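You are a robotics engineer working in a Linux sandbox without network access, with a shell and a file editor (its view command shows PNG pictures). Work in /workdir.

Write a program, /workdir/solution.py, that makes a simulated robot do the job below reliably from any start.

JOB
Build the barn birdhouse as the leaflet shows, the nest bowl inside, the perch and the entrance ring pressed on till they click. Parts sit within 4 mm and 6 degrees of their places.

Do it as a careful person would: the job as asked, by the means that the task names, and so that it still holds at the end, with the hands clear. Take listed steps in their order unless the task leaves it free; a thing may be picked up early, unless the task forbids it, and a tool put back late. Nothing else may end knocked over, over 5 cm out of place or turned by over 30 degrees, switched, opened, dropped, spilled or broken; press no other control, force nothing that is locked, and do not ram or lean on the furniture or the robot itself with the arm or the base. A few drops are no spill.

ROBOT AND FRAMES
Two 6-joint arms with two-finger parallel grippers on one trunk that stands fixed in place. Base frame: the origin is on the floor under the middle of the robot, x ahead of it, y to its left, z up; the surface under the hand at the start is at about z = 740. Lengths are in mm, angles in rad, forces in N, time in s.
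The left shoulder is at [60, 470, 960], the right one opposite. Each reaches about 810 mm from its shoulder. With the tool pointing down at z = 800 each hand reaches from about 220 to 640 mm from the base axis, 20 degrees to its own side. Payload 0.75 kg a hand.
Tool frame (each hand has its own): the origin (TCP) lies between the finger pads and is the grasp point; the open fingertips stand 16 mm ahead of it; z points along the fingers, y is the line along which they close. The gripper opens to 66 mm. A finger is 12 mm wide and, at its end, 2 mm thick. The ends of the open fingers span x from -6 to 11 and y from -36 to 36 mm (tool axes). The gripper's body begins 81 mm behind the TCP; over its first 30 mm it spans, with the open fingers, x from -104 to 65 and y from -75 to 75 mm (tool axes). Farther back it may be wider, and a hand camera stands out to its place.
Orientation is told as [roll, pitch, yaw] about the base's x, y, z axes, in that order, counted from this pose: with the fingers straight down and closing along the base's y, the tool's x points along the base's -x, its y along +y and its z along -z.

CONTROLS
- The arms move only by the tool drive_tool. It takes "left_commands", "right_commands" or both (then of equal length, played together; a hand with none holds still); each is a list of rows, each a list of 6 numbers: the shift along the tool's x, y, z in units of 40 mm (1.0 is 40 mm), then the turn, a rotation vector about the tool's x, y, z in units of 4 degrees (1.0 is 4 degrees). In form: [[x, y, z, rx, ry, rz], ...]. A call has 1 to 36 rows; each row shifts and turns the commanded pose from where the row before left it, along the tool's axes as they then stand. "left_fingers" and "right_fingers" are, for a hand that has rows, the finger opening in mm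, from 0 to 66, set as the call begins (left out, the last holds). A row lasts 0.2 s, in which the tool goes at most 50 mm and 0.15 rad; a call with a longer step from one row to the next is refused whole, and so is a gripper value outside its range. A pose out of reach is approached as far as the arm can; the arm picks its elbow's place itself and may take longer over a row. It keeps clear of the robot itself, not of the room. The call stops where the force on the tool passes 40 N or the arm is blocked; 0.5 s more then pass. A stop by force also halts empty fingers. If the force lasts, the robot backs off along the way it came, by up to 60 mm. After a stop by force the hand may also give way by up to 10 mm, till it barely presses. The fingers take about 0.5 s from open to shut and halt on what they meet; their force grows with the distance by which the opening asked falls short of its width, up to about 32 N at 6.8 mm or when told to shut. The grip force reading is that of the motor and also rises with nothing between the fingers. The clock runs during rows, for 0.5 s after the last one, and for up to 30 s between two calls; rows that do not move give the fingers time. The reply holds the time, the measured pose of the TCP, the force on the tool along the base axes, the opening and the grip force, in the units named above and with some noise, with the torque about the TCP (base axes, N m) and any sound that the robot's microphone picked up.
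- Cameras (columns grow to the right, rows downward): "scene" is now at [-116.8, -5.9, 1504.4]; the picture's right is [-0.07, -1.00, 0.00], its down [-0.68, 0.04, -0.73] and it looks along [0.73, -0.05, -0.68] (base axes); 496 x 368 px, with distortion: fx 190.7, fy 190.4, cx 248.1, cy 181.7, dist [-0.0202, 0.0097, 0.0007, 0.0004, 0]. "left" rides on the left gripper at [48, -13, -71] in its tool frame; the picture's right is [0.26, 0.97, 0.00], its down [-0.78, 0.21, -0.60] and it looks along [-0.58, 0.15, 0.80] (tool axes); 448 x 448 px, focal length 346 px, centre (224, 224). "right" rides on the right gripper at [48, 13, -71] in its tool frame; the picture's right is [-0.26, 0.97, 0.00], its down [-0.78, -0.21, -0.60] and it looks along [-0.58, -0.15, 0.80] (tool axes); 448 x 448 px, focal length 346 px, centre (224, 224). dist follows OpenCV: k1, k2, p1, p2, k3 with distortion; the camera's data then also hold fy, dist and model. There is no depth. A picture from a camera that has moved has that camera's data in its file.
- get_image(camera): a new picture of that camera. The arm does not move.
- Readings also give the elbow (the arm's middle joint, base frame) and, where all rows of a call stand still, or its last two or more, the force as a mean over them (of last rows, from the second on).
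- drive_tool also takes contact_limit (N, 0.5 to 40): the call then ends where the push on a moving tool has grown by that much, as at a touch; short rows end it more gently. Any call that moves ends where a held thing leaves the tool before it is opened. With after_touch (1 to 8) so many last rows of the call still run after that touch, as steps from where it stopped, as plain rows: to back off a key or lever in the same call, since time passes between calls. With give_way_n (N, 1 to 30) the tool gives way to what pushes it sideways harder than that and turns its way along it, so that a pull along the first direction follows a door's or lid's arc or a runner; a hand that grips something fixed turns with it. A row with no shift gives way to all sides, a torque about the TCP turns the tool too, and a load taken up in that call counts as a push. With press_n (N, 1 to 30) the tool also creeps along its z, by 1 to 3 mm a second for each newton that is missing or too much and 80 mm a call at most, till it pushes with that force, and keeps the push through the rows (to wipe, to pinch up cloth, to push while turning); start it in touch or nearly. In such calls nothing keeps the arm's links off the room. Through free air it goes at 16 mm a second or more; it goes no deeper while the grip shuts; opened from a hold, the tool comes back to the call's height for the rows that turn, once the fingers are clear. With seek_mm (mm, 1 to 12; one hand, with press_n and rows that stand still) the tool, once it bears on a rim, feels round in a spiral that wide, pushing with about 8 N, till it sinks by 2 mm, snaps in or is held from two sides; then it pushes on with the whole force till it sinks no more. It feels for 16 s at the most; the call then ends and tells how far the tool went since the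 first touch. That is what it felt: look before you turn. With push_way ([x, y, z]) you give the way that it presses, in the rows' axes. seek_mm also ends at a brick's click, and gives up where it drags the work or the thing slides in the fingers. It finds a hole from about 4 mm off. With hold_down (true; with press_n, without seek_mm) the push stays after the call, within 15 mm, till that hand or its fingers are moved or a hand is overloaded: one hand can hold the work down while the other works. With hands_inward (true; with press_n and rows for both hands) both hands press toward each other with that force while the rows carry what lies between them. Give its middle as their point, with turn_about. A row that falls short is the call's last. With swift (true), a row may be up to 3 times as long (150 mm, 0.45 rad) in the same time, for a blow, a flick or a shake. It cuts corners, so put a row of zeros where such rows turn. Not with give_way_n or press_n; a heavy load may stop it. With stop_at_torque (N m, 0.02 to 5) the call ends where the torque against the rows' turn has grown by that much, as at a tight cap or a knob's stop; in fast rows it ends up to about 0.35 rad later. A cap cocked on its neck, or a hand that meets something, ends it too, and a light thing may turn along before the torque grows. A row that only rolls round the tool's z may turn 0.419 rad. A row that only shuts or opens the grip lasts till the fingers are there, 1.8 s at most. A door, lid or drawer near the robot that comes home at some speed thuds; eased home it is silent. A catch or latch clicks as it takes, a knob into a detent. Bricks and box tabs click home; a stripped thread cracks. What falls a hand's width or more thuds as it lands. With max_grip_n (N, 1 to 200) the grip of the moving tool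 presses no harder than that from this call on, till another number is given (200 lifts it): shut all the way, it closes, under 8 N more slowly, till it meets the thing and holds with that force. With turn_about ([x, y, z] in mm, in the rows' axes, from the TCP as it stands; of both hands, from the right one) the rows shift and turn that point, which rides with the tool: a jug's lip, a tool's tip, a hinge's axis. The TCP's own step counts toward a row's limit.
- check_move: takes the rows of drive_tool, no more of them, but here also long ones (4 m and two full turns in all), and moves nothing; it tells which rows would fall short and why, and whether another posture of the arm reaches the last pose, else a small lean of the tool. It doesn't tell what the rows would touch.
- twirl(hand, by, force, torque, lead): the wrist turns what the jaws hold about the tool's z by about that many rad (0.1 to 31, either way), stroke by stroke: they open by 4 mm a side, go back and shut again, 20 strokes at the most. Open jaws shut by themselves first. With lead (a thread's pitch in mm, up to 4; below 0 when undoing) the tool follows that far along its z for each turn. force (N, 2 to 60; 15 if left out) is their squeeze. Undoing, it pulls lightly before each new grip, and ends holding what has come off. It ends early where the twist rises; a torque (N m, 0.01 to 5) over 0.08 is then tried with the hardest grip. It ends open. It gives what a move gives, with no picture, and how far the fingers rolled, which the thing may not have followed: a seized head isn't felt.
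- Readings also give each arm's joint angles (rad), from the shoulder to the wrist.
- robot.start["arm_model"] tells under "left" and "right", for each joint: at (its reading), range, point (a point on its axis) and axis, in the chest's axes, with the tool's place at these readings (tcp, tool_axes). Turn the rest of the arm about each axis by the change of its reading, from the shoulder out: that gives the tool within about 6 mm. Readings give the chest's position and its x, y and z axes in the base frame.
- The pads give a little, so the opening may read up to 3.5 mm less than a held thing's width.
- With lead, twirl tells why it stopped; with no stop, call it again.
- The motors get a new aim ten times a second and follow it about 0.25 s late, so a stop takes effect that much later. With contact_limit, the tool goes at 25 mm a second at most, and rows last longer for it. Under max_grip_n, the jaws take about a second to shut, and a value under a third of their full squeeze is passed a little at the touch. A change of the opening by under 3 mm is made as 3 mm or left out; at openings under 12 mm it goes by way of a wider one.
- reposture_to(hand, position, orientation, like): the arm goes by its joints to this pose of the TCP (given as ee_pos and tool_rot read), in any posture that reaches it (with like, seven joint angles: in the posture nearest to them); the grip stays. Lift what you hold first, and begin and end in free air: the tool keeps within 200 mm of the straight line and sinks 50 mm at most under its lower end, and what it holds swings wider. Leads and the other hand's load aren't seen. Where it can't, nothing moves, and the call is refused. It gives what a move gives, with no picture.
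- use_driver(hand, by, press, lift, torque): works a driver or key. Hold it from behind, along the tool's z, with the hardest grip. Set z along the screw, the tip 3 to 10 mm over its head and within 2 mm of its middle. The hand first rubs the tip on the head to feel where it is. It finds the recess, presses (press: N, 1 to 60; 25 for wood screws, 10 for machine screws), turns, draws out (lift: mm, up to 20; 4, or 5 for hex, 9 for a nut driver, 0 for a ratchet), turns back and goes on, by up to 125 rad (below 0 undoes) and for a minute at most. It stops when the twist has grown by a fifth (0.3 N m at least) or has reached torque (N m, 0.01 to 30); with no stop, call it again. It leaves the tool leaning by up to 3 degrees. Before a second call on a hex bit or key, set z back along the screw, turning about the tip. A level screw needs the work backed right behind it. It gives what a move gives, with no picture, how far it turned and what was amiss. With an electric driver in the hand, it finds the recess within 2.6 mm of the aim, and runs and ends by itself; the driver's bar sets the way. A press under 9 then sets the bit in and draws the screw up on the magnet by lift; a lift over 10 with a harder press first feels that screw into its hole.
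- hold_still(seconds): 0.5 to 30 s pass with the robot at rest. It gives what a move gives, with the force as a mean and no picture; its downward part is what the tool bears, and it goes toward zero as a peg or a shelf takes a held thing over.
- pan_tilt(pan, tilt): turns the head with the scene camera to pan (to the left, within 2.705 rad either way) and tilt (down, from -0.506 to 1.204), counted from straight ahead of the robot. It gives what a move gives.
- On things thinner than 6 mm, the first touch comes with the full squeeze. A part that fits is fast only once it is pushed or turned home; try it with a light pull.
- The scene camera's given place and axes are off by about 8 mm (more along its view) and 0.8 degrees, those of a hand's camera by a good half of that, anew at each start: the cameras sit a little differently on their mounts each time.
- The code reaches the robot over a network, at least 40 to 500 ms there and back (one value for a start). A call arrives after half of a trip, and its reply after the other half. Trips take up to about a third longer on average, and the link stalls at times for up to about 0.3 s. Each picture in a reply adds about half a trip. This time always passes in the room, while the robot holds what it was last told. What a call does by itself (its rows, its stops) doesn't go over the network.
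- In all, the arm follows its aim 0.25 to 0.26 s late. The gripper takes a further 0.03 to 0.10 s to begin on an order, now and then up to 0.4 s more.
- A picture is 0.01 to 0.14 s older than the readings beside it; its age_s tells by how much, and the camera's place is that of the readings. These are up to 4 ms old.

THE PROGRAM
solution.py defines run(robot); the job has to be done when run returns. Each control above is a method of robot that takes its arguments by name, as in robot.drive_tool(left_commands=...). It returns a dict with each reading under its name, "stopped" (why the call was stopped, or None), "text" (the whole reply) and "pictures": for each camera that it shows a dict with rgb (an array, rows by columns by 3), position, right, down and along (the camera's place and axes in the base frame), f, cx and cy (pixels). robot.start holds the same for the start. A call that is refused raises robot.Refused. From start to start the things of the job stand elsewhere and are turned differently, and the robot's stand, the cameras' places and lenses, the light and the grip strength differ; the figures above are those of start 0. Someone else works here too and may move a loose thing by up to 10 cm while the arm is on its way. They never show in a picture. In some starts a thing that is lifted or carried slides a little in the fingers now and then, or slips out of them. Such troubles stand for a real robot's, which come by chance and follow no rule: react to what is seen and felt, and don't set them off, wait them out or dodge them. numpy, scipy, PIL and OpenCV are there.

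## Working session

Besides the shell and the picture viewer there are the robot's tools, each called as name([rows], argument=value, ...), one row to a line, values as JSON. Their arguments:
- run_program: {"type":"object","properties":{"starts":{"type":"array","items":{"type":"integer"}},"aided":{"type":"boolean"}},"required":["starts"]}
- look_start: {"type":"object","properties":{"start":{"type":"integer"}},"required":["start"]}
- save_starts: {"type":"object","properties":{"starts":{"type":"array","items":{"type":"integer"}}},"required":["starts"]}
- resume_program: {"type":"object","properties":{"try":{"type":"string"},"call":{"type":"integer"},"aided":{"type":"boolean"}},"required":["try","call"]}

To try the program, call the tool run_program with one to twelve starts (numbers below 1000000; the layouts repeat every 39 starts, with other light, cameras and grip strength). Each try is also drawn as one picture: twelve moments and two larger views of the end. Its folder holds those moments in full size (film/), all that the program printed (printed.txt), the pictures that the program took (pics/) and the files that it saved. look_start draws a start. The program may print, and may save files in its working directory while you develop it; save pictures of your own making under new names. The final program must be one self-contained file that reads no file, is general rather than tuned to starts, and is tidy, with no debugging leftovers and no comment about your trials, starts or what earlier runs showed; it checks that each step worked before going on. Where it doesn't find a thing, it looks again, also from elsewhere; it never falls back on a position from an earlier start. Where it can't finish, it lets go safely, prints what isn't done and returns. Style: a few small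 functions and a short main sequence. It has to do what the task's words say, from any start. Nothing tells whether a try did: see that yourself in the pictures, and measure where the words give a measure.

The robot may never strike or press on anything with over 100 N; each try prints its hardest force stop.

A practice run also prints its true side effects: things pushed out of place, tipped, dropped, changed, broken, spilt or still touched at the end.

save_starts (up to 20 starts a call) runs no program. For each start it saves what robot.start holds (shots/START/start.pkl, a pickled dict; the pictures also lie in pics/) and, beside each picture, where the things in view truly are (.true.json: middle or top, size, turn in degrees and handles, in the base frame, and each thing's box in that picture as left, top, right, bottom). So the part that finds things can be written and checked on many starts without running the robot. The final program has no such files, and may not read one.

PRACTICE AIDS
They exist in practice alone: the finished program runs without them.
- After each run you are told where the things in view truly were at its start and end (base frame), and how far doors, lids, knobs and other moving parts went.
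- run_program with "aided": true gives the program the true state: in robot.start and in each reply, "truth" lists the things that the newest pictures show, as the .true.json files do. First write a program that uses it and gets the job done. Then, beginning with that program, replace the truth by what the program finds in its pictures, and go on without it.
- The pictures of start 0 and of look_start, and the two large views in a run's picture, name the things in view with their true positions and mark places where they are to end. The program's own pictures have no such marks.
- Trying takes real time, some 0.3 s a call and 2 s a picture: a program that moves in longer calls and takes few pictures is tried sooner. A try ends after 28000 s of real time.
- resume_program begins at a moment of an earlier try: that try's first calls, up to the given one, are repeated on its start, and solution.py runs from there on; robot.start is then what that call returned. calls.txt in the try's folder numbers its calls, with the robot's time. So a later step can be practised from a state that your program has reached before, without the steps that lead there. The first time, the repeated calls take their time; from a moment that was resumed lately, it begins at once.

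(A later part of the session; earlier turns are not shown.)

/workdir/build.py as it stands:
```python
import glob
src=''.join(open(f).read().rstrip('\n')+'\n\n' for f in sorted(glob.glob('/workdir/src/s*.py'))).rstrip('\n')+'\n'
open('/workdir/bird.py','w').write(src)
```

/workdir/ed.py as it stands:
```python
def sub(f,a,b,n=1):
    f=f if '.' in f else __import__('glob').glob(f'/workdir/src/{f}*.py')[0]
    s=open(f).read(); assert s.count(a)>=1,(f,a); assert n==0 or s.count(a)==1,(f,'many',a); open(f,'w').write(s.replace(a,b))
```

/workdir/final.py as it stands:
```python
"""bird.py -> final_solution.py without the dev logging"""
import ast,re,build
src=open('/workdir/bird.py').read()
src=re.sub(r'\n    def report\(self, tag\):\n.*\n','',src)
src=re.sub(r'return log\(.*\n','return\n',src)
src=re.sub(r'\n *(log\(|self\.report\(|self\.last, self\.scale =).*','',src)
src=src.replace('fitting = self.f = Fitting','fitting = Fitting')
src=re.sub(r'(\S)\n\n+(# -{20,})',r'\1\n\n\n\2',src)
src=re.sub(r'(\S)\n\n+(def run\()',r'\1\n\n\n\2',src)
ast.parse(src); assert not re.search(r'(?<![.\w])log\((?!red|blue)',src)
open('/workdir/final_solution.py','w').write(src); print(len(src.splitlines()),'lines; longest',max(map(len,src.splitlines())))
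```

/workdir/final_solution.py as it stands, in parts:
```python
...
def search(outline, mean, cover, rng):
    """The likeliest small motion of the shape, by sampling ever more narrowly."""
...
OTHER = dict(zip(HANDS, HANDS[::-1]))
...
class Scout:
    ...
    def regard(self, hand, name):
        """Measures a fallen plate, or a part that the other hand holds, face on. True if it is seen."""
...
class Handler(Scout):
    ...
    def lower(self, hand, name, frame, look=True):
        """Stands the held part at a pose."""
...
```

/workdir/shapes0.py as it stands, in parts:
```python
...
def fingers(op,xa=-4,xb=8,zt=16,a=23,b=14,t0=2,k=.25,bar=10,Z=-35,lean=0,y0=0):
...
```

run_program(starts=[470,471,472,473,474,475,476,477,478,479,480,481])

```text
start 470: the program ran to its end; ended at 1700 s after 757 calls; force stops 0; side effects: none; picture: runs/064_start470/film.png
truly, at the start (base frame, mm): birdhouse floor middle [470.0, -20.0, 759.0], turned -90.0 degrees; nest bowl middle [415.0, -152.0, 763.0], turned -37.0 degrees; front gable middle [625.0, 160.0, 820.0], turned -90.0 degrees; flower gable middle [630.0, 305.0, 820.0], turned -90.0 degrees; window wall middle [530.0, 302.0, 804.0], turned -90.0 degrees; roof panel middle [630.0, -275.0, 783.0], turned -158.0 degrees; window wall middle [530.0, 158.0, 804.0], turned -90.0 degrees; roof panel middle [560.0, -275.0, 783.0], turned -158.0 degrees; ridge beam middle [471.0, 175.0, 765.0], turned 25.0 degrees; wooden cupola middle [359.0, 364.0, 763.0], turned -17.0 degrees; cupola roof middle [340.0, 301.0, 758.0], turned -179.0 degrees; rooster vane middle [475.0, -222.0, 772.0], turned -90.0 degrees; entrance ring middle [500.0, -302.0, 752.0], turned -158.0 degrees; wooden perch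 middle [371.0, -326.0, 752.0], turned 73.0 degrees; birdhouse project board middle [500.0, -20.0, 749.0], turned -90.0 degrees
truly, at the end (base frame, mm): birdhouse floor middle [390.0, 4.0, 759.0], turned 2.0 degrees; front gable middle [392.0, -45.0, 833.0], turned 2.0 degrees; flower gable middle [389.0, 68.0, 833.0], turned 2.0 degrees; roof panel middle [347.0, 13.0, 890.0], turned -178.0 degrees; window wall middle [336.0, 12.0, 817.0], turned -89.0 degrees; roof panel middle [434.0, 15.0, 890.0], turned 2.0 degrees; ridge beam middle [390.0, 15.0, 910.0], turned 2.0 degrees; wooden cupola middle [391.0, 15.0, 936.0], turned 92.0 degrees; cupola roof middle [391.0, 15.0, 958.0], turned -178.0 degrees; rooster vane middle [392.0, 15.0, 984.0], turned 2.0 degrees
flower gable: the cupola lies where the hat is to stand
cupola: the cupola is not where it was
The birdhouse is built.

start 471: the program ran to its end; ended at 1260 s after 649 calls; force stops 0; side effects: none; picture: runs/064_start471/film.png
truly, at the start (base frame, mm): birdhouse floor middle [394.0, -40.0, 759.0], turned -171.0 degrees; nest bowl middle [648.0, -60.0, 763.0], turned -109.0 degrees; front gable middle [625.0, 160.0, 820.0], turned -90.0 degrees; flower gable middle [630.0, 305.0, 820.0], turned -90.0 degrees; window wall middle [530.0, 302.0, 804.0], turned -90.0 degrees; roof panel middle [630.0, -275.0, 783.0], turned -22.0 degrees; window wall middle [530.0, 158.0, 804.0], turned -90.0 degrees; roof panel middle [560.0, -275.0, 783.0], turned -22.0 degrees; ridge beam middle [438.0, 161.0, 765.0], turned 22.0 degrees; cupola roof middle [422.0, 281.0, 758.0], turned -93.0 degrees; rooster vane middle [475.0, -222.0, 772.0], turned -90.0 degrees; entrance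 ring middle [481.0, -305.0, 752.0], turned -138.0 degrees; birdhouse project board middle [500.0, -20.0, 749.0], turned -90.0 degrees
truly, at the end (base frame, mm): birdhouse floor middle [403.0, 1.0, 759.0], turned 1.0 degrees; front gable middle [404.0, -47.0, 833.0], turned 1.0 degrees; flower gable middle [403.0, 65.0, 833.0], turned 1.0 degrees; roof panel middle [360.0, 11.0, 890.0], turned -179.0 degrees; window wall middle [349.0, 10.0, 817.0], turned -89.0 degrees; roof panel middle [446.0, 12.0, 890.0], turned 1.0 degrees; ridge beam middle [403.0, 12.0, 910.0], turned 1.0 degrees; wooden cupola middle [403.0, 12.0, 936.0], turned 1.0 degrees; cupola roof middle [403.0, 13.0, 958.0], turned 1.0 degrees; rooster vane middle [404.0, 13.0, 984.0], turned 1.0 degrees
The birdhouse is built.

start 472: the program ran to its end; ended at 1839 s after 855 calls; force stops 0; side effects: none; picture: runs/064_start472/film.png
truly, at the start (base frame, mm): birdhouse floor middle [441.0, -48.0, 759.0], turned 2.0 degrees; nest bowl middle [547.0, -199.0, 763.0], turned 107.0 degrees; front gable middle [675.0, 110.0, 820.0], turned -90.0 degrees; flower gable middle [680.0, 255.0, 820.0], turned -90.0 degrees; window wall middle [580.0, 252.0, 804.0], turned -90.0 degrees; roof panel middle [680.0, -325.0, 783.0], turned -23.0 degrees; window wall middle [580.0, 108.0, 804.0], turned -90.0 degrees; roof panel middle [610.0, -325.0, 783.0], turned -23.0 degrees; ridge beam middle [740.0, 223.0, 747.0], turned 178.0 degrees; wooden cupola middle [444.0, 306.0, 763.0], turned -81.0 degrees; cupola roof middle [463.0, 136.0, 758.0], turned -26.0 degrees; rooster vane middle [525.0, -272.0, 772.0], turned -90.0 degrees; entrance ring middle [412.0, -270.0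, 752.0], turned 12.0 degrees; wooden perch middle [431.0, -434.0, 752.0], turned -39.0 degrees; birdhouse project board middle [550.0, -70.0, 749.0], turned -90.0 degrees
truly, at the end (base frame, mm): birdhouse floor middle [443.0, 7.0, 759.0], turned 2.0 degrees; front gable middle [445.0, -42.0, 833.0], turned 2.0 degrees; flower gable middle [440.0, 70.0, 833.0], turned 2.0 degrees; roof panel middle [399.0, 14.0, 890.0], turned -178.0 degrees; window wall middle [388.0, 14.0, 817.0], turned -88.0 degrees; roof panel middle [485.0, 18.0, 890.0], turned 2.0 degrees; ridge beam middle [442.0, 17.0, 910.0], turned 3.0 degrees; wooden cupola middle [443.0, 17.0, 936.0], turned 93.0 degrees; cupola roof middle [443.0, 18.0, 958.0], turned 3.0 degrees; rooster vane middle [444.0, 18.0, 984.0], turned 3.0 degrees
first panel: the first panel does not go in
The birdhouse is built.

start 473: the program ran to its end; ended at 1393 s after 677 calls; force stops 0; side effects: none; picture: runs/064_start473/film.png
truly, at the start (base frame, mm): birdhouse floor middle [567.0, -2.0, 759.0], turned -96.0 degrees; nest bowl middle [407.0, -119.0, 763.0], turned -98.0 degrees; front gable middle [621.0, 208.0, 820.0], turned -89.0 degrees; flower gable middle [622.0, 353.0, 820.0], turned -89.0 degrees; window wall middle [522.0, 348.0, 804.0], turned -89.0 degrees; roof panel middle [635.0, -227.0, 783.0], turned -175.0 degrees; window wall middle [525.0, 204.0, 804.0], turned -89.0 degrees; roof panel middle [565.0, -228.0, 783.0], turned -175.0 degrees; ridge beam middle [446.0, 204.0, 765.0], turned 137.0 degrees; wooden cupola middle [373.0, 384.0, 763.0], turned -115.0 degrees; cupola roof middle [328.0, -64.0, 758.0], turned -103.0 degrees; rooster vane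 middle [478.0, -177.0, 772.0], turned -89.0 degrees; entrance ring middle [329.0, -132.0, 751.0], turned -160.0 degrees; wooden perch middle [535.0, -312.0, 752.0], turned 80.0 degrees; birdhouse project board middle [499.0, 25.0, 749.0], turned -89.0 degrees
truly, at the end (base frame, mm): birdhouse floor middle [388.0, -9.0, 759.0], turned -3.0 degrees; front gable middle [387.0, -57.0, 833.0], turned -3.0 degrees; flower gable middle [391.0, 55.0, 833.0], turned -2.0 degrees; roof panel middle [346.0, 4.0, 890.0], turned 178.0 degrees; window wall middle [335.0, 4.0, 817.0], turned -93.0 degrees; roof panel middle [432.0, -1.0, 890.0], turned -2.0 degrees; ridge beam middle [389.0, 1.0, 910.0], turned 178.0 degrees; wooden cupola middle [389.0, 1.0, 936.0], turned -2.0 degrees; cupola roof middle [390.0, 1.0, 958.0], turned -2.0 degrees; rooster vane middle [391.0, 1.0, 984.0], turned -2.0 degrees
vane: the vane is not where it was
The birdhouse is built.

start 474: the program ran to its end; ended at 1423 s after 621 calls; force stops 0; side effects: none; picture: runs/064_start474/film.png
truly, at the start (base frame, mm): birdhouse floor middle [412.0, 23.0, 759.0], turned -90.0 degrees; nest bowl middle [586.0, 25.0, 763.0], turned -127.0 degrees; front gable middle [569.0, 202.0, 820.0], turned -90.0 degrees; flower gable middle [574.0, 347.0, 820.0], turned -90.0 degrees; window wall middle [474.0, 344.0, 804.0], turned -90.0 degrees; roof panel middle [571.0, -233.0, 783.0], turned -158.0 degrees; window wall middle [473.0, 200.0, 804.0], turned -90.0 degrees; roof panel middle [501.0, -233.0, 783.0], turned -158.0 degrees; ridge beam middle [362.0, 292.0, 765.0], turned 179.0 degrees; wooden cupola middle [324.0, 415.0, 763.0], turned -120.0 degrees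; cupola roof middle [276.0, 5.0, 758.0], turned -28.0 degrees; rooster vane middle [416.0, -179.0, 772.0], turned -90.0 degrees; entrance ring middle [332.0, -198.0, 752.0], turned 113.0 degrees; wooden perch middle [321.0, -288.0, 752.0], turned 67.0 degrees; birdhouse project board middle [442.0, 23.0, 749.0], turned -90.0 degrees; birdhouse leaflet middle [761.0, 3.0, 873.0], turned -86.0 degrees
truly, at the end (base frame, mm): birdhouse floor middle [343.0, 9.0, 759.0], turned -1.0 degrees; front gable middle [343.0, -40.0, 833.0], turned -1.0 degrees; flower gable middle [343.0, 73.0, 833.0], turned 0.0 degrees; roof panel middle [300.0, 18.0, 890.0], turned 180.0 degrees; window wall middle [289.0, 19.0, 817.0], turned -91.0 degrees; roof panel middle [386.0, 18.0, 890.0], turned 0.0 degrees; ridge beam middle [343.0, 17.0, 910.0], turned 0.0 degrees; wooden cupola middle [343.0, 18.0, 936.0], turned 90.0 degrees; cupola roof middle [343.0, 18.0, 958.0], turned 0.0 degrees; rooster vane middle [344.0, 18.0, 984.0], turned 1.0 degrees
hat: the hat is not where it was
The birdhouse is built.

start 475: the program ran to its end; ended at 1336 s after 664 calls; force stops 0; side effects: none; picture: runs/064_start475/film.png
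truly, at the start (base frame, mm): birdhouse floor middle [470.0, -20.0, 759.0], turned -90.0 degrees; nest bowl middle [637.0, -71.0, 763.0], turned -101.0 degrees; front gable middle [625.0, 160.0, 820.0], turned -90.0 degrees; flower gable middle [630.0, 305.0, 820.0], turned -90.0 degrees; window wall middle [530.0, 302.0, 804.0], turned -90.0 degrees; roof panel middle [630.0, -275.0, 783.0], turned -158.0 degrees; window wall middle [530.0, 158.0, 804.0], turned -90.0 degrees; roof panel middle [560.0, -275.0, 783.0], turned -158.0 degrees; ridge beam middle [390.0, 183.0, 765.0], turned -44.0 degrees; wooden cupola middle [370.0, 372.0, 763.0], turned -118.0 degrees; cupola roof middle [333.0, 20.0, 758.0], turned 124.0 degrees; rooster vane middle [475.0, -221.0, 772.0], turned -90.0 degrees; entrance ring middle [333.0, -154.0, 752.0], turned -150.0 degrees; wooden perch middle [577.0, -386.0, 752.0], turned 162.0 degrees; birdhouse project board middle [500.0, -20.0, 749.0], turned -90.0 degrees
truly, at the end (base frame, mm): birdhouse floor middle [404.0, -1.0, 759.0], turned -1.0 degrees; front gable middle [403.0, -50.0, 833.0], turned -1.0 degrees; flower gable middle [405.0, 63.0, 833.0], turned -1.0 degrees; roof panel middle [361.0, 9.0, 890.0], turned 179.0 degrees; window wall middle [350.0, 10.0, 817.0], turned -91.0 degrees; roof panel middle [447.0, 9.0, 890.0], turned -1.0 degrees; ridge beam middle [404.0, 10.0, 910.0], turned -1.0 degrees; wooden cupola middle [404.0, 10.0, 936.0], turned -1.0 degrees; cupola roof middle [404.0, 10.0, 958.0], turned -1.0 degrees; rooster vane middle [405.0, 10.0, 984.0], turned 0.0 degrees
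The birdhouse is built.

start 476: the program ran to its end; ended at 1496 s after 715 calls; force stops 0; side effects: none; picture: runs/064_start476/film.png
truly, at the start (base frame, mm): birdhouse floor middle [488.0, -46.0, 759.0], turned 104.0 degrees; nest bowl middle [392.0, -187.0, 763.0], turned -90.0 degrees; front gable middle [627.0, 153.0, 820.0], turned -90.0 degrees; flower gable middle [632.0, 298.0, 820.0], turned -90.0 degrees; window wall middle [532.0, 295.0, 804.0], turned -90.0 degrees; roof panel middle [632.0, -282.0, 783.0], turned -168.0 degrees; window wall middle [532.0, 151.0, 804.0], turned -90.0 degrees; roof panel middle [562.0, -282.0, 783.0], turned -168.0 degrees; ridge beam middle [402.0, 210.0, 765.0], turned 115.0 degrees; wooden cupola middle [484.0, 347.0, 763.0], turned 93.0 degrees; cupola roof middle [352.0, 100.0, 758.0], turned 144.0 degrees; rooster vane middle [477.0, -228.0, 772.0], turned -90.0 degrees; entrance ring middle [375.0, -295.0, 752.0], turned -22.0 degrees; wooden perch middle [433.0, -407.0, 752.0], turned -74.0 degrees; birdhouse project board middle [502.0, -27.0, 749.0], turned -90.0 degrees
truly, at the end (base frame, mm): birdhouse floor middle [405.0, -2.0, 759.0], turned 0.0 degrees; front gable middle [405.0, -50.0, 833.0], turned 0.0 degrees; flower gable middle [405.0, 62.0, 833.0], turned 0.0 degrees; roof panel middle [362.0, 9.0, 890.0], turned 180.0 degrees; window wall middle [352.0, 8.0, 817.0], turned -90.0 degrees; roof panel middle [448.0, 7.0, 890.0], turned 0.0 degrees; ridge beam middle [405.0, 9.0, 910.0], turned 0.0 degrees; wooden cupola middle [405.0, 9.0, 936.0], turned -89.0 degrees; cupola roof middle [406.0, 10.0, 958.0], turned 1.0 degrees; rooster vane middle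 [407.0, 10.0, 984.0], turned 1.0 degrees
floor: the floor is not where it was
beam: the beam is not where it was
The birdhouse is built.

start 477: the program ran to its end; ended at 1342 s after 685 calls; force stops 0; side effects: none; picture: runs/064_start477/film.png
truly, at the start (base frame, mm): birdhouse floor middle [422.0, -124.0, 759.0], turned -55.0 degrees; nest bowl middle [603.0, -155.0, 763.0], turned -115.0 degrees; front gable middle [625.0, 60.0, 820.0], turned -90.0 degrees; flower gable middle [630.0, 205.0, 820.0], turned -90.0 degrees; window wall middle [530.0, 202.0, 804.0], turned -90.0 degrees; roof panel middle [630.0, -375.0, 783.0], turned -59.0 degrees; window wall middle [530.0, 58.0, 804.0], turned -90.0 degrees; roof panel middle [560.0, -375.0, 783.0], turned -59.0 degrees; ridge beam middle [440.0, 130.0, 765.0], turned 0.0 degrees; wooden cupola middle [425.0, 321.0, 757.0], turned 20.0 degrees; cupola roof middle [323.0, 68.0, 757.0], turned -36.0 degrees; rooster vane middle [475.0, -321.0, 772.0], turned -90.0 degrees; entrance ring middle [354.0, -351.0, 752.0], turned -24.0 degrees; birdhouse project board middle [500.0, -120.0, 749.0], turned -90.0 degrees
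truly, at the end (base frame, mm): birdhouse floor middle [374.0, 3.0, 759.0], turned 0.0 degrees; front gable middle [374.0, -46.0, 833.0], turned 0.0 degrees; flower gable middle [374.0, 67.0, 833.0], turned 0.0 degrees; roof panel middle [331.0, 14.0, 890.0], turned 180.0 degrees; window wall middle [320.0, 13.0, 817.0], turned -90.0 degrees; roof panel middle [417.0, 12.0, 890.0], turned 0.0 degrees; ridge beam middle [374.0, 13.0, 910.0], turned 0.0 degrees; wooden cupola middle [375.0, 13.0, 936.0], turned -180.0 degrees; cupola roof middle [375.0, 14.0, 958.0], turned -179.0 degrees; rooster vane middle [376.0, 14.0, 984.0], turned 1.0 degrees
The birdhouse is built.

start 478: the program ran to its end; ended at 1234 s after 671 calls; force stops 1, the hardest at 40 N; side effects: none; picture: runs/064_start478/film.png
truly, at the start (base frame, mm): birdhouse floor middle [470.0, -20.0, 759.0], turned -90.0 degrees; nest bowl middle [390.0, -180.0, 763.0], turned -90.0 degrees; front gable middle [625.0, 160.0, 820.0], turned -90.0 degrees; flower gable middle [630.0, 305.0, 820.0], turned -90.0 degrees; window wall middle [530.0, 302.0, 804.0], turned -90.0 degrees; roof panel middle [630.0, -275.0, 783.0], turned -157.0 degrees; window wall middle [530.0, 158.0, 804.0], turned -90.0 degrees; roof panel middle [560.0, -275.0, 783.0], turned -157.0 degrees; ridge beam middle [440.0, 230.0, 765.0], turned 0.0 degrees; wooden cupola middle [493.0, 348.0, 763.0], turned 42.0 degrees; cupola roof middle [340.0, 351.0, 758.0], turned 70.0 degrees; rooster vane middle [475.0, -222.0, 772.0], turned -90.0 degrees; entrance ring middle [331.0, -261.0, 752.0], turned -116.0 degrees; wooden perch middle [509.0, -316.0, 752.0], turned -136.0 degrees; birdhouse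 project board middle [500.0, -20.0, 749.0], turned -90.0 degrees
truly, at the end (base frame, mm): birdhouse floor middle [404.0, -4.0, 759.0], turned -1.0 degrees; front gable middle [403.0, -52.0, 833.0], turned -1.0 degrees; flower gable middle [405.0, 60.0, 833.0], turned -1.0 degrees; roof panel middle [361.0, 7.0, 890.0], turned 179.0 degrees; window wall middle [350.0, 7.0, 817.0], turned -91.0 degrees; roof panel middle [447.0, 5.0, 890.0], turned -1.0 degrees; ridge beam middle [404.0, 7.0, 910.0], turned -1.0 degrees; wooden cupola middle [404.0, 8.0, 936.0], turned -91.0 degrees; cupola roof middle [404.0, 8.0, 958.0], turned 179.0 degrees; rooster vane middle [405.0, 8.0, 984.0], turned 0.0 degrees
The birdhouse is built.

start 479: the program ran to its end; ended at 1536 s after 774 calls; force stops 0; side effects: none; picture: runs/064_start479/film.png
truly, at the start (base frame, mm): birdhouse floor middle [417.0, 81.0, 759.0], turned 90.0 degrees; nest bowl middle [627.0, -89.0, 763.0], turned 69.0 degrees; front gable middle [625.0, 210.0, 820.0], turned -90.0 degrees; flower gable middle [630.0, 355.0, 820.0], turned -90.0 degrees; window wall middle [530.0, 352.0, 804.0], turned -90.0 degrees; roof panel middle [630.0, -225.0, 783.0], turned -60.0 degrees; window wall middle [530.0, 208.0, 804.0], turned -90.0 degrees; roof panel middle [560.0, -225.0, 783.0], turned -60.0 degrees; ridge beam middle [353.0, 256.0, 765.0], turned -143.0 degrees; wooden cupola middle [505.0, 455.0, 757.0], turned -122.0 degrees; cupola roof middle [485.0, 289.0, 758.0], turned 114.0 degrees; rooster vane middle [475.0, -172.0, 772.0], turned -90.0 degrees; entrance ring middle [341.0, -259.0, 752.0], turned 107.0 degrees; wooden perch middle [511.0, -276.0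, 752.0], turned -113.0 degrees; birdhouse project board middle [500.0, 30.0, 749.0], turned -90.0 degrees
truly, at the end (base frame, mm): birdhouse floor middle [403.0, 1.0, 759.0], turned 0.0 degrees; front gable middle [402.0, -48.0, 833.0], turned 0.0 degrees; flower gable middle [402.0, 65.0, 833.0], turned 0.0 degrees; roof panel middle [359.0, 10.0, 890.0], turned 180.0 degrees; window wall middle [349.0, 11.0, 817.0], turned -90.0 degrees; roof panel middle [445.0, 11.0, 890.0], turned 0.0 degrees; ridge beam middle [402.0, 10.0, 910.0], turned 0.0 degrees; wooden cupola middle [402.0, 10.0, 936.0], turned -90.0 degrees; cupola roof middle [402.0, 10.0, 958.0], turned 1.0 degrees; rooster vane middle [404.0, 10.0, 984.0], turned 1.0 degrees
floor: the floor is not where it was
bowl: the way to the bowl is blocked
The birdhouse is built.

start 480: the program ran to its end; ended at 1637 s after 766 calls; force stops 0; side effects: none; picture: runs/064_start480/film.png
truly, at the start (base frame, mm): birdhouse floor middle [530.0, -36.0, 759.0], turned -167.0 degrees; nest bowl middle [389.0, 55.0, 763.0], turned -97.0 degrees; front gable middle [622.0, 159.0, 820.0], turned -90.0 degrees; flower gable middle [626.0, 304.0, 820.0], turned -90.0 degrees; window wall middle [526.0, 301.0, 804.0], turned -90.0 degrees; roof panel middle [628.0, -276.0, 783.0], turned -173.0 degrees; window wall middle [526.0, 157.0, 804.0], turned -90.0 degrees; roof panel middle [558.0, -276.0, 783.0], turned -173.0 degrees; ridge beam middle [434.0, 177.0, 765.0], turned -123.0 degrees; wooden cupola middle [356.0, 362.0, 763.0], turned -103.0 degrees; cupola roof middle [365.0, -81.0, 758.0], turned -47.0 degrees; rooster vane middle [473.0, -223.0, 772.0], turned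 -90.0 degrees; entrance ring middle [357.0, -300.0, 752.0], turned -161.0 degrees; birdhouse project board middle [497.0, -21.0, 749.0], turned -90.0 degrees
truly, at the end (base frame, mm): birdhouse floor middle [399.0, -3.0, 759.0], turned -1.0 degrees; front gable middle [399.0, -52.0, 833.0], turned -1.0 degrees; flower gable middle [400.0, 62.0, 833.0], turned -1.0 degrees; roof panel middle [356.0, 8.0, 890.0], turned 179.0 degrees; window wall middle [345.0, 8.0, 817.0], turned -91.0 degrees; roof panel middle [443.0, 7.0, 890.0], turned -1.0 degrees; ridge beam middle [400.0, 6.0, 910.0], turned 179.0 degrees; wooden cupola middle [400.0, 5.0, 936.0], turned 0.0 degrees; cupola roof middle [400.0, 5.0, 958.0], turned 0.0 degrees; rooster vane middle [402.0, 5.0, 984.0], turned 0.0 degrees
floor: the floor is not where it was
floor: the floor is not where it was
second panel: the second panel sticks
The birdhouse is built.

start 481: the program ran to its end; ended at 1605 s after 823 calls; force stops 0; side effects: none; picture: runs/064_start481/film.png
truly, at the start (base frame, mm): birdhouse floor middle [383.0, -141.0, 759.0], turned -1.0 degrees; nest bowl middle [578.0, -151.0, 763.0], turned -31.0 degrees; front gable middle [575.0, 60.0, 820.0], turned -90.0 degrees; flower gable middle [580.0, 205.0, 820.0], turned -90.0 degrees; window wall middle [480.0, 202.0, 804.0], turned -90.0 degrees; roof panel middle [580.0, -375.0, 783.0], turned -102.0 degrees; window wall middle [480.0, 58.0, 804.0], turned -90.0 degrees; roof panel middle [510.0, -375.0, 783.0], turned -102.0 degrees; ridge beam middle [391.0, 84.0, 765.0], turned 0.0 degrees; wooden cupola middle [340.0, 273.0, 763.0], turned -111.0 degrees; cupola roof middle [299.0,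 106.0, 758.0], turned -141.0 degrees; rooster vane middle [425.0, -322.0, 772.0], turned -90.0 degrees; entrance ring middle [314.0, -294.0, 752.0], turned 77.0 degrees; wooden perch middle [448.0, -415.0, 752.0], turned 70.0 degrees; birdhouse project board middle [450.0, -120.0, 749.0], turned -90.0 degrees; birdhouse leaflet middle [744.0, -107.0, 873.0], turned -93.0 degrees
truly, at the end (base frame, mm): birdhouse floor middle [353.0, 3.0, 759.0], turned 0.0 degrees; front gable middle [354.0, -46.0, 833.0], turned 1.0 degrees; flower gable middle [353.0, 67.0, 833.0], turned 0.0 degrees; roof panel middle [310.0, 13.0, 890.0], turned -180.0 degrees; window wall middle [299.0, 13.0, 817.0], turned -89.0 degrees; roof panel middle [396.0, 13.0, 890.0], turned 0.0 degrees; ridge beam middle [353.0, 12.0, 910.0], turned 0.0 degrees; wooden cupola middle [354.0, 12.0, 936.0], turned 2.0 degrees; cupola roof middle [354.0, 13.0, 958.0], turned -177.0 degrees; rooster vane middle [355.0, 13.0, 984.0], turned 3.0 degrees
flower gable: the flower gable sticks
perch: the perch is not where it was
perch: the perch is not where it was
first panel: the first panel does not go in
The birdhouse is built.
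```

```bash
cd /workdir && cp solution.py final_064.py && python t63.py 064; cat t63.py; cat t51.py; python t51.py 064; df -h /workdir | tail -1; du -sh runs
```

```text
import sys,glob,cv2,numpy as np,re
run=sys.argv[1]; rows=[]
for side in ('right','left'):
    ims=[]
    for d in sorted(glob.glob(f'runs/{run}_start*')):
        fs=sorted(glob.glob(d+f'/pics/*_{side}.png'),key=lambda f:int(re.search(r'(\d+)_'+side,f)[1]))
        im=cv2.imread(fs[-1]); 
        import json; j=json.load(open(fs[-1][:-3]+'json'))
        if j['down'][2]>0: im=np.ascontiguousarray(im[::-1,::-1])
        cv2.putText(im,d.split('start')[1],(5,22),0,.8,(0,255,255),2); ims.append(im)
    while len(ims)%4: ims.append(np.zeros_like(ims[0]))
    cv2.imwrite(f'v/end_{side}.png',np.vstack([np.hstack(ims[i:i+4]) for i in range(0,len(ims),4)]))
import glob,re,sys,collections,numpy as np
S=collections.defaultdict(list)
for p in sys.argv[1:]:
  for d in sorted(glob.glob(f'runs/{p}*')):
    t=open(d+'/log.txt').read()
    if '] review' not in t: continue
    for m in re.finditer(r'off ([a-z ]+) ([\d.]+) ([\d.]+)',t.split('] review')[-1]): S[m[1]].append((float(m[2]),float(m[3]),d[5:].replace('_start',':')))
for k,v in S.items():
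    print(f'{k:13}',len(v),'mm',np.mean([a[0] for a in v]).round(1),[(a[0],a[2]) for a in sorted(v)[-3:]],'deg',np.mean([a[1] for a in v]).round(1),[a[1:] for a in sorted(v,key=lambda a:a[1])[-4:]])
/dev/vda        252G   71G   11G  88% /
69G	runs
Traceback (most recent call last):
  File "/workdir/t51.py", line 5, in <module>
    t=open(d+'/log.txt').read()
      ~~~~^^^^^^^^^^^^^^
FileNotFoundError: [Errno 2] No such file or directory: 'runs/064_start470/log.txt'
```

View /workdir/v/end_right.png

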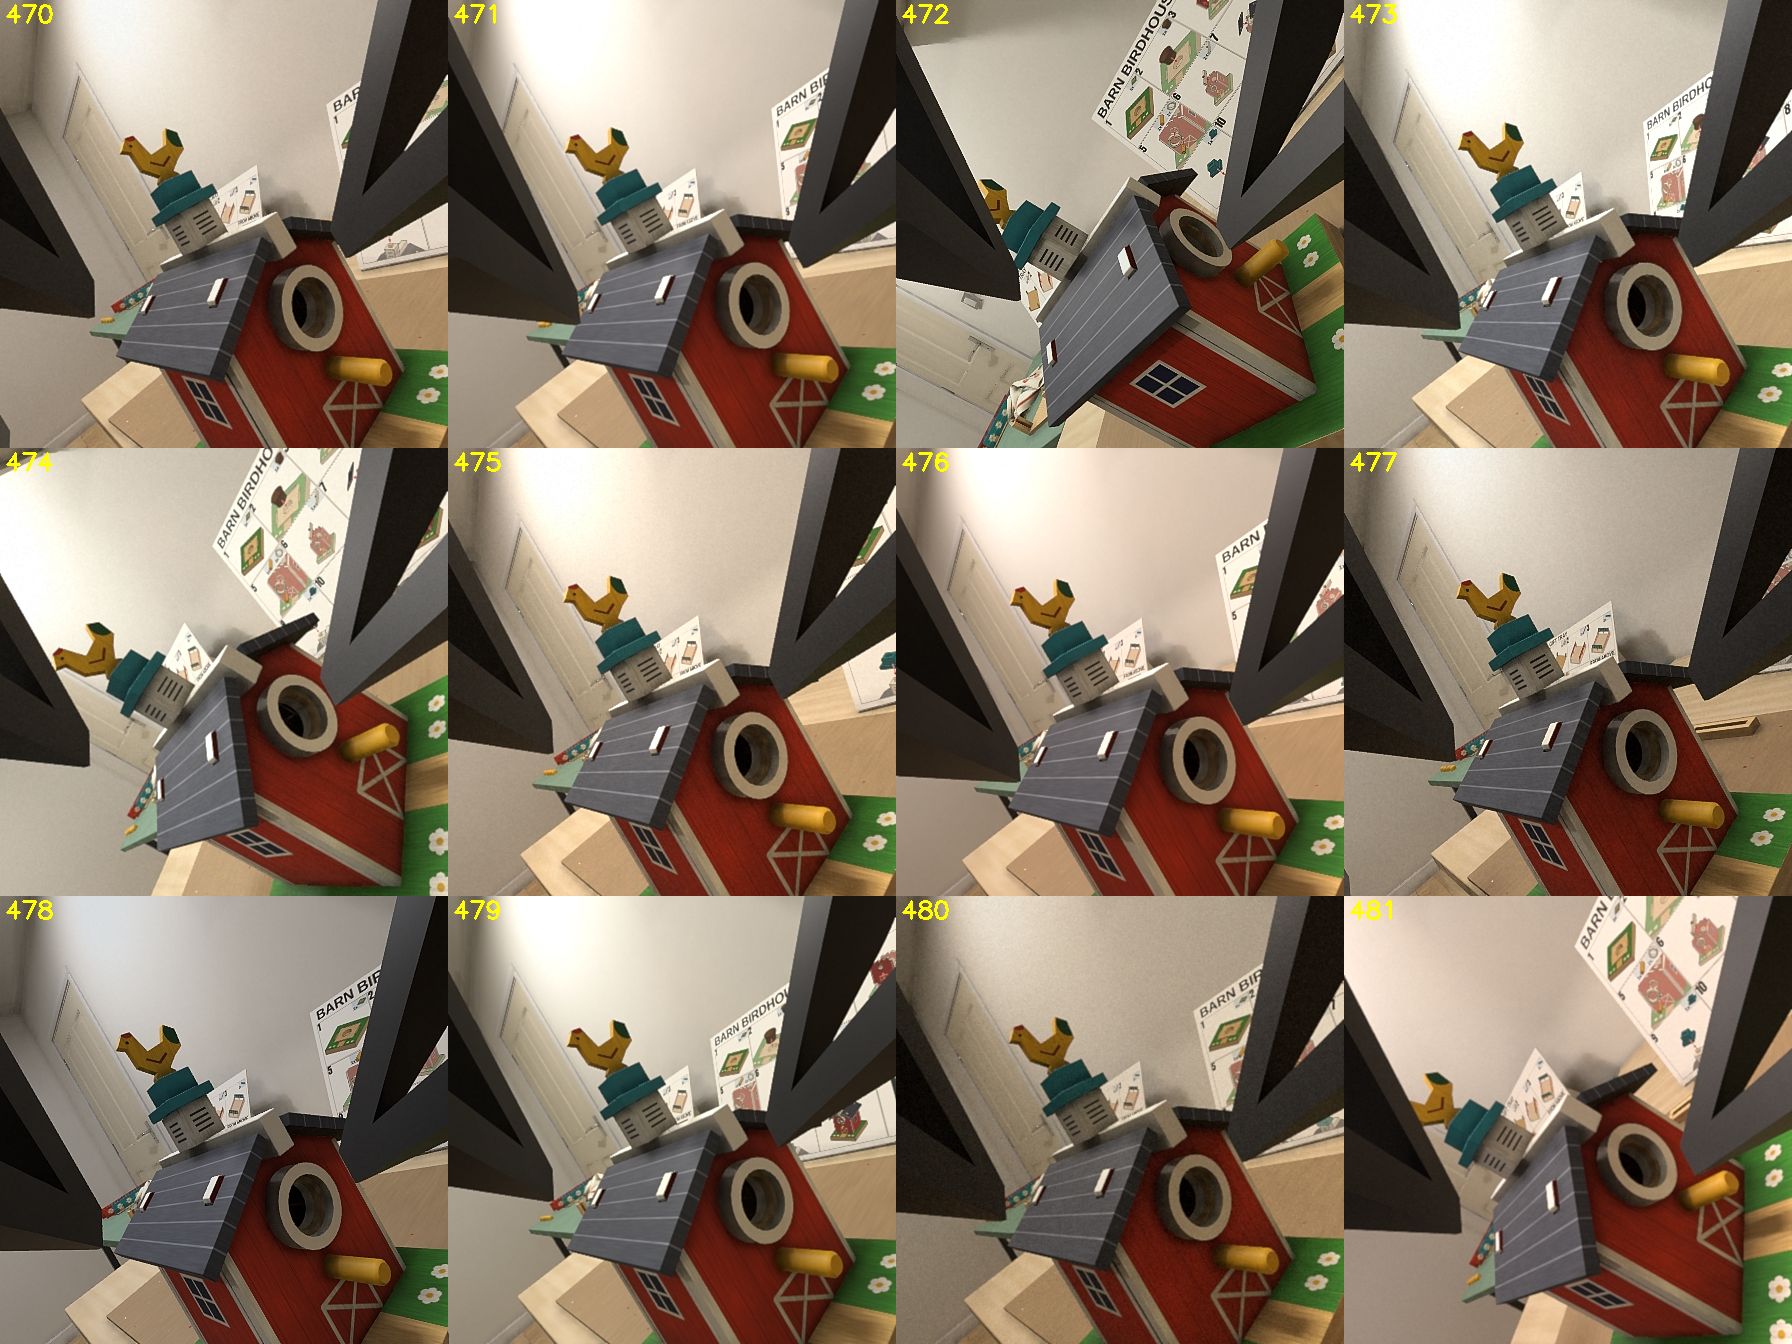

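```bash
cd /workdir && ls runs/064_start481; head -5 runs/064_start481/calls.txt | cut -c1-250; for s in 470 471 472 473 474 475 476 477 478 479 480 481; do echo == $s; grep -i "stop\|thud\|snap\|click\|left the\|slip" runs/064_start$s/calls.txt | cut -c1-220; done
```

```text
calls.txt
film
film.png
pics
printed.txt
solution.py
1 3.8 s drive_tool
2 7.3 s drive_tool
3 8.5 s pan_tilt
4 8.6 s get_image
5 14.4 s drive_tool
== 470
== 471
== 472
== 473
== 474
== 475
== 476
== 477
== 478
== 479
== 480
== 481
```

```bash
cd /workdir && for s in 470 473 474 476 479 480 481; do echo == $s $(ls runs/064_start$s/pics/*.png | wc -l); ls runs/064_start$s/pics | grep "scene.png" | tr '\n' ' '; echo; done; cat runs/064_start481/printed.txt; ls runs/064_start481/pics | head -8; cat runs/064_start481/pics/001_scene.json
```

```text
== 470 271
000_scene.png 005_scene.png 
== 473 238
000_scene.png 005_scene.png 
== 474 233
000_scene.png 005_scene.png 
== 476 260
000_scene.png 005_scene.png 
== 479 276
000_scene.png 005_scene.png 
== 480 274
000_scene.png 005_scene.png 
== 481 286
000_scene.png 005_scene.png 
flower gable: the flower gable sticks
perch: the perch is not where it was
perch: the perch is not where it was
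first panel: the first panel does not go in
The birdhouse is built.
000_left.json
000_left.png
000_right.json
000_right.png
000_scene.json
000_scene.png
005_scene.json
005_scene.pngcat: runs/064_start481/pics/001_scene.json: No such file or directory
```

```bash
cd /workdir && cat > t71.py <<'E'
import sys,glob,cv2,numpy as np,re
ims=[]
for a in sys.argv[1:]:
    d,i,j=a.split(':'); fs=sorted(glob.glob(f'runs/{d}/pics/*.png'),key=lambda f:int(re.search(r'pics/(\d+)_',f)[1]))[int(i):int(j)]
    for k,f in enumerate(fs):
        im=cv2.resize(cv2.imread(f),(160,160),interpolation=cv2.INTER_AREA); cv2.putText(im,f'{d[-3:]}:{int(i)+k}',(2,14),0,.45,(0,255,255),1); ims.append(im)
    while len(ims)%12: ims.append(np.zeros_like(ims[0]))
cv2.imwrite('v/a.png',np.vstack([np.hstack(ims[i:i+12]) for i in range(0,len(ims),12)]))
E
python t71.py 064_start476:14:38 064_start479:14:38 064_start480:14:62
```

```text
(no output)
```

View /workdir/v/a.png

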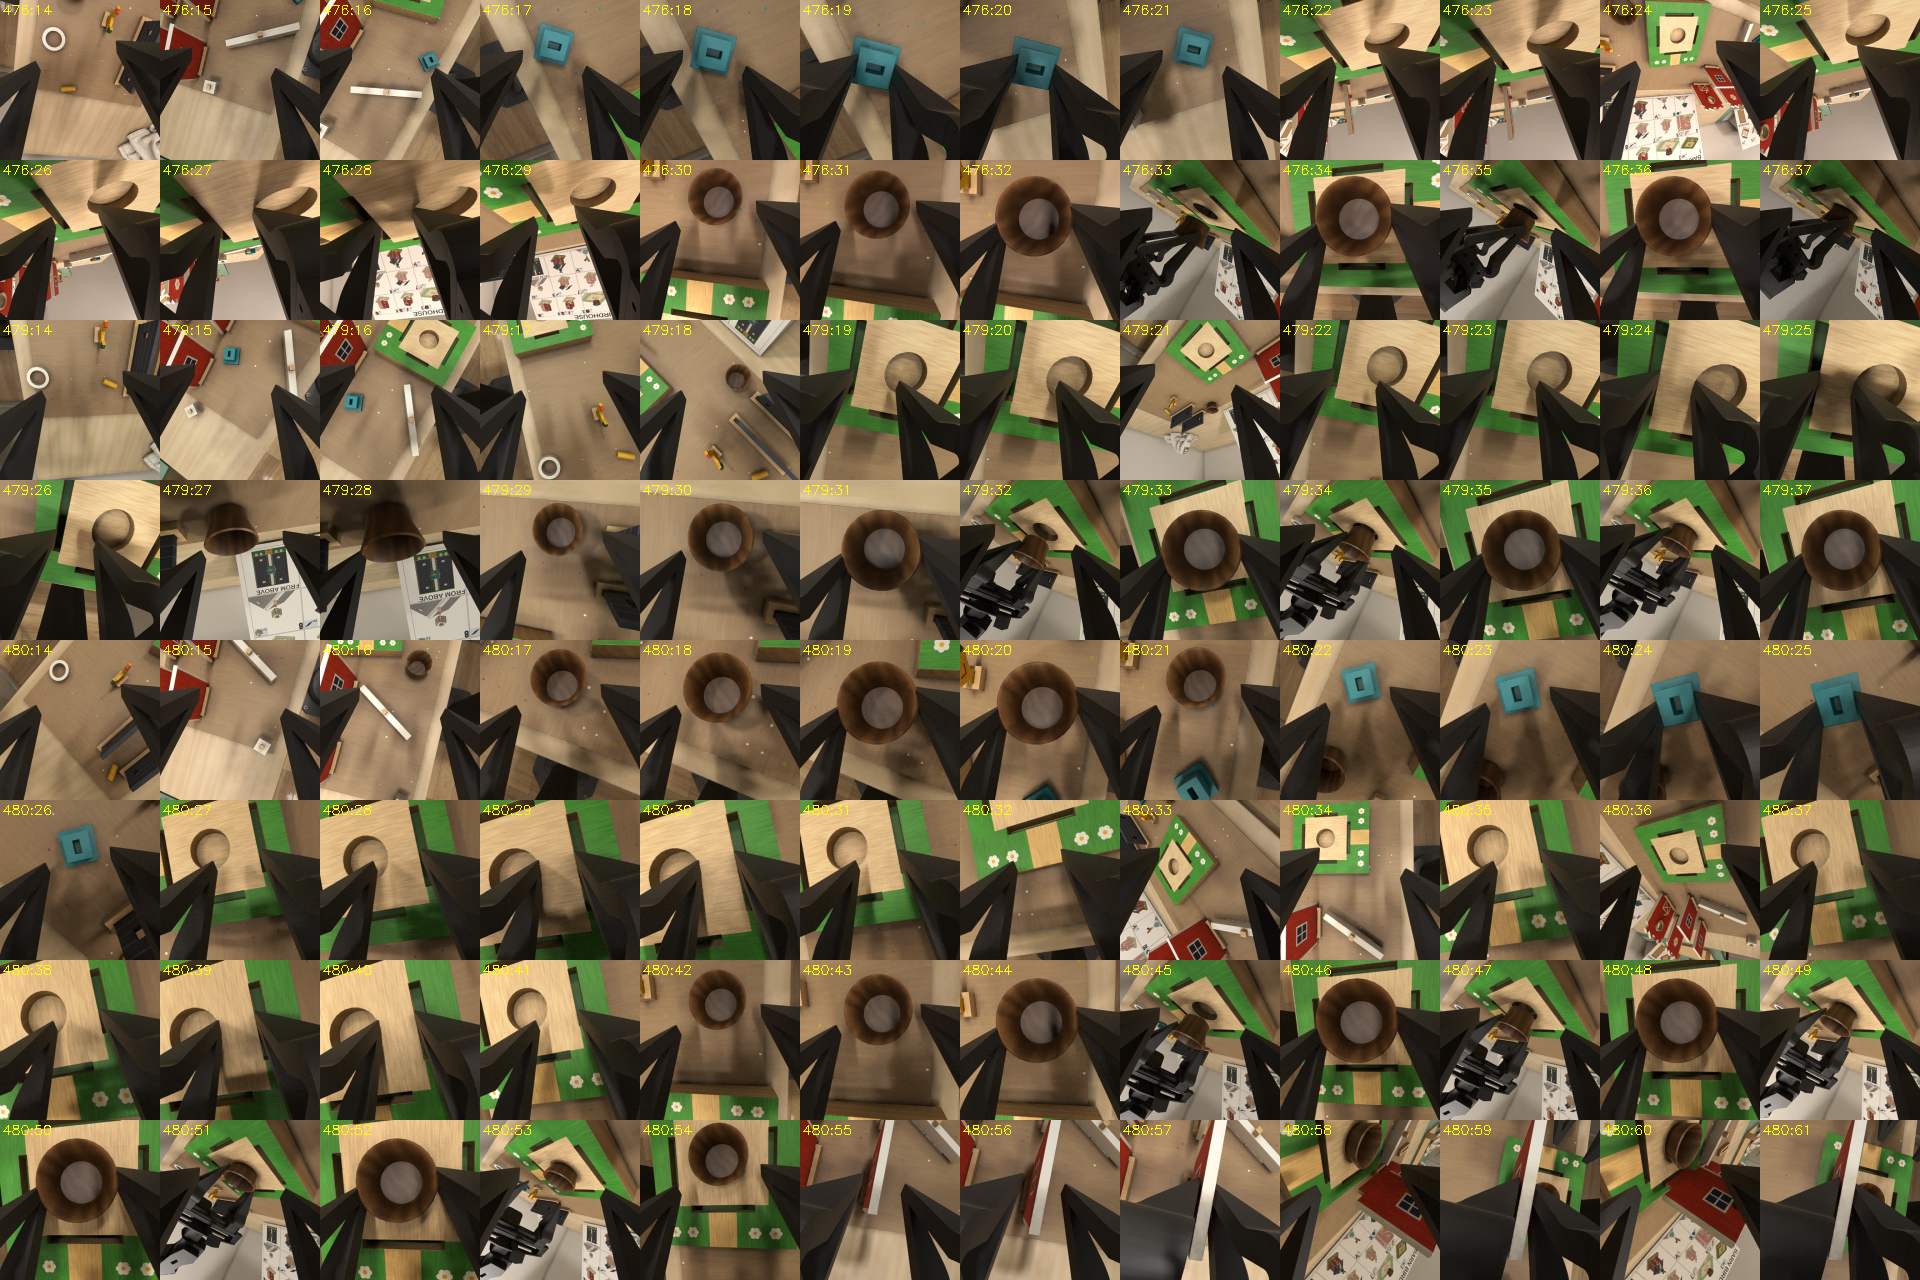

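```bash
cd /workdir && grep -n "class Lost" -B6 -A8 solution.py; sed -n 1,30p solution.py; grep -n "print(\|open(\|pickle\|import \|TODO\|debug\|truth" solution.py; grep -n "^ *#" solution.py | cut -c1-170
```

```text
23-
24-
25-class Trouble(Exception):
26-    """A step did not work out."""
27-
28-
29:class Lost(Trouble):
30-    """A part is not where it was thought to be."""
31-
32-    def __init__(self, name):
33-        super().__init__(f"the {name} is not where it was")
34-        self.name = name
35-
36-
37-def pose(turn=np.eye(3), place=(0, 0, 0)):
"""Builds the barn birdhouse with two arms and their hand cameras."""
import contextlib
import copy
import functools
import heapq
import itertools
import re

import cv2
import numpy as np
from scipy.sparse.csgraph import dijkstra
from scipy.spatial import KDTree
from scipy.spatial.distance import cdist
from scipy.spatial.transform import Rotation


# ---------------------------------------------------------------- geometry

EYE = np.eye(4)
X, Y, Z = np.eye(3)
norm = np.linalg.norm
inv = np.linalg.inv


class Trouble(Exception):
    """A step did not work out."""


class Lost(Trouble):
    """A part is not where it was thought to be."""
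2:import contextlib
3:import copy
4:import functools
5:import heapq
6:import itertools
7:import re
9:import cv2
10:import numpy as np
11:from scipy.sparse.csgraph import dijkstra
12:from scipy.spatial import KDTree
13:from scipy.spatial.distance import cdist
14:from scipy.spatial.transform import Rotation
2426:                print(f"{name}: {trouble}")
2475:        print("Stopped:", trouble)
2478:    print("Not seen in place: " + ", ".join(undone) if undone else "The birdhouse is built.")
17:# ---------------------------------------------------------------- geometry
92:# ---------------------------------------------------------------- the kit's shapes
323:# ---------------------------------------------------------------- pictures
325:# Mean and spread of a paint's log brightness, log(red / green) and log(blue / green) on a face that looks up.
551:# ---------------------------------------------------------------- the arms' kinematics
559:# Joints: heading, upper arm from the vertical, elbow bend, forearm roll, wrist bend, tool roll.
563:# Spheres (x, y, z, radius) round the gripper's rail, its camera housings and the wrist.
625:# ---------------------------------------------------------------- what is where
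630:# Round the board's first place: the leaflet behind it, and the wall and the cloth to its right.
777:# ---------------------------------------------------------------- moving an arm
1032:# ---------------------------------------------------------------- looking and finding
1038:# For things that lie about: their paint, the area it shows (mm2) and the ways they may rest.
1052:# The same for things that may have fallen.
1263:# ---------------------------------------------------------------- grasps, places and plans
1351:# How parts that have toppled are held, to be passed on to the other hand.
1367:# For the parts that click: how the fingers lie for the squeeze, how far they stay back from its middle,
1368:# their opening, and their width at the click.
1596:# ---------------------------------------------------------------- finding the parts
1769:# ---------------------------------------------------------------- handling the parts
2051:# For parts that go in by one edge first: the sides that edge may be on, and stations (mm to that side, mm up, tilt).
```

```bash
cd /workdir && grep -h -B7 "TROUBLE the floor is not where" runs/06[0-3]_start*/log.txt | cut -c1-150 | head -120
```

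```text
[59 192s]     r floor: ok q0.73 f0.75 n281 s1.7 d0.9/0.2
[61 194s]     r floor: ok q0.71 f0.70 n263 s1.2 d0.3/0.2
[63 198s]       settle 1 [ 0.82  0.06  1.18 -0.03 -0.13 -0.04] -1.4
[64 200s]       entered [-1.38 -1.5   0.07 -0.13 -0.09 -0.13]
[65 201s] gripped floor 26.9 [-0.89 -2.41 -0.5   0.02  0.13 -0.24]
[66 203s] skid [ 0.85  0.97  1.12 -0.17  0.94 -2.2 ]
[67 206s]   !! drive_tool stopped in row 9 (right hand): the held thing left the tool; the commanded pose is now the measured one None time: 205.7 | l
[67 206s] TROUBLE the floor is not where it was
--
[76 250s]       settle 1 [ 2.39 -1.16  0.35 -0.05 -0.   -0.08] 1.0
[77 252s]       settle 1 [ 1.79 -1.96  1.29 -0.11 -0.11  0.31] 0.7
[78 254s]       settle 1 [ 0.65 -0.5  -0.02 -0.06 -0.22 -0.09] 0.8
[79 256s]       entered [-1.16  0.77 -0.87 -0.4   0.06  0.2 ]
[80 258s] gripped floor 27.0 [ 1.25  0.17 -0.06 -0.26  0.18  0.15]
[81 259s] skid [0.55 0.93 1.31 0.69 0.83 1.47]
[82 261s]   !! drive_tool stopped in row 6 (right hand): the held thing left the tool; the commanded pose is now the measured one None time: 261.3 | l
[82 261s] TROUBLE the floor is not where it was
--
[94 277s]       entered [ 4.61 -1.73 -3.37  0.39  0.34  0.27]
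[95 279s] gripped floor 26.8 [ 5.18 -0.84 -3.39  0.38  0.45  0.17]
[96 281s] skid [ 0.89  1.06  1.03 -0.57  0.78 -1.92]
[98 284s]     r floor: ok q0.68 f0.68 n227 s3.9 d3.8/7.1
[98 284s] in hand floor 26.8 [-5.22 -2.85  4.39 -1.91  6.26 -0.46]
[98 284s] level route 1 [ 24.   3.   1.   1.   1.   1.   1.   1.   1.   1.   1.   1.   4. 103. 104. 104. 105. 105. 104. 104. 104. 104. 104. 104. 100. 
[99 295s]   !! drive_tool stopped in row 13 (right hand): the held thing left the tool; the commanded pose is now the measured one None time: 295.1 | 
[99 295s] TROUBLE the floor is not where it was
--
[68 213s] gripped floor 26.9 [0.59 0.23 0.07 0.09 0.02 0.27]
[69 214s] skid [-0.83  0.93  1.24 -0.33  0.73 -2.19]
[71 217s]     l floor: ok q0.56 f0.67 n182 s3.2 d3.0/0.7
[71 217s] in hand floor 26.9 [-1.11 -2.79  0.19  0.33 -0.27 -0.49]
[71 217s] level route 1 [ 1.  1.  1.  1.  1.  1.  1.  1.  1.  1.  1. 14. 17.  2. 10. 12.  1.  1.  1.  1.  1.  1.  1.] 1.5536220569667345
[75 247s]     l floor: ok q0.54 f0.65 n181 s0.4 d0.2/0.2
[76 251s]   !! drive_tool stopped in row 6 (left hand): the held thing left the tool; the commanded pose is now the measured one None time: 250.6 | le
[76 251s] TROUBLE the floor is not where it was
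--
[298 652s]     l front gable: ok q0.70 f0.76 n261 s1.4 d2.4/1.7
[299 652s]     r floor: NO q0.36 f0.43 n195 s3.9 d8.9/3.8 x1
[299 652s]     r far wall: NO q0.10 f0.21 n313 s1.5 d1.3/0.8
[299 652s]     r near wall: NO q0.00 f0.00 n0 s0.0 d0.0/0.0
[299 652s]     r flower gable: NO q0.09 f0.42 n9 s0.3 d0.3/0.2
[299 652s]     r front gable: ok q0.41 f0.61 n311 s1.8 d0.3/0.2
[299 652s] sight [  1.6  -17.33  16.91  -1.19  -1.21   0.18] 0
[299 652s] TROUBLE the floor is not where it was
--
[54 184s] in hand hat 25.4 [-0.24  1.48  0.21  0.34 -0.47 -0.14]
[56 188s]     l hat: ok q0.54 f0.64 n154 s0.3 d0.2/0.3
[58 192s]       settle 1 [-0.43 -1.22  1.15 -0.75  0.25  0.07] -6.2
[59 194s] set down [-0.83  0.39 -0.62  0.    0.23  0.25]
[62 198s]     l hat: ok q0.64 f0.77 n189 s1.0 d0.8/0.7
[62 198s] plan floor right 10.6 z [ 0.62 -0.   -0.79]
[66 214s]     r floor: NO q0.08 f0.27 n348 s2.1 d4.3/2.5 x1
[66 214s] TROUBLE the floor is not where it was
--
[71 232s] in hand hat 25.2 [-0.21  0.37  0.02  0.04  0.99 -0.27]
[73 241s]     l hat: ok q0.60 f0.68 n172 s0.4 d0.1/0.2
[75 245s]       settle 1 [-0.13 -0.52  0.25 -1.19  0.18  0.09] -9.6
[76 247s] set down [ 0.72  1.    1.13  0.13 -0.16 -0.04]
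[79 251s]     l hat: ok q0.72 f0.75 n196 s1.6 d1.0/0.9
[79 251s] plan floor right 10.2 z [ 0.    0.34 -0.94]
[82 264s]     r floor: NO q0.06 f0.25 n270 s0.5 d0.9/0.6 x1
[82 264s] TROUBLE the floor is not where it was
```

```bash
cd /workdir && python - <<'E'
from ed import sub
sub('sa','''            if world.opening[holder] > 3 and self.regard(OTHER[holder], name):
                return
            with contextlib.suppress(Trouble):
                if world.opening[holder] > 3:
                    self.lower(''','''            if world.opening[holder] <= 3:
                print(f"The {name} has slipped from the fingers.")
            elif self.regard(OTHER[holder], name):
                return
            else:
                with contextlib.suppress(Trouble):
                    self.lower(''')
E
python build.py && python final.py && cp final_solution.py solution.py && python -c "import solution" && diff final_064.py solution.py
```

```text
2480 lines; longest 135
2368c2368,2370
<             if world.opening[holder] > 3 and self.regard(OTHER[holder], name):
---
>             if world.opening[holder] <= 3:
>                 print(f"The {name} has slipped from the fingers.")
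>             elif self.regard(OTHER[holder], name):
2370,2371c2372,2373
<             with contextlib.suppress(Trouble):
<                 if world.opening[holder] > 3:
---
>             else:
>                 with contextlib.suppress(Trouble):
```

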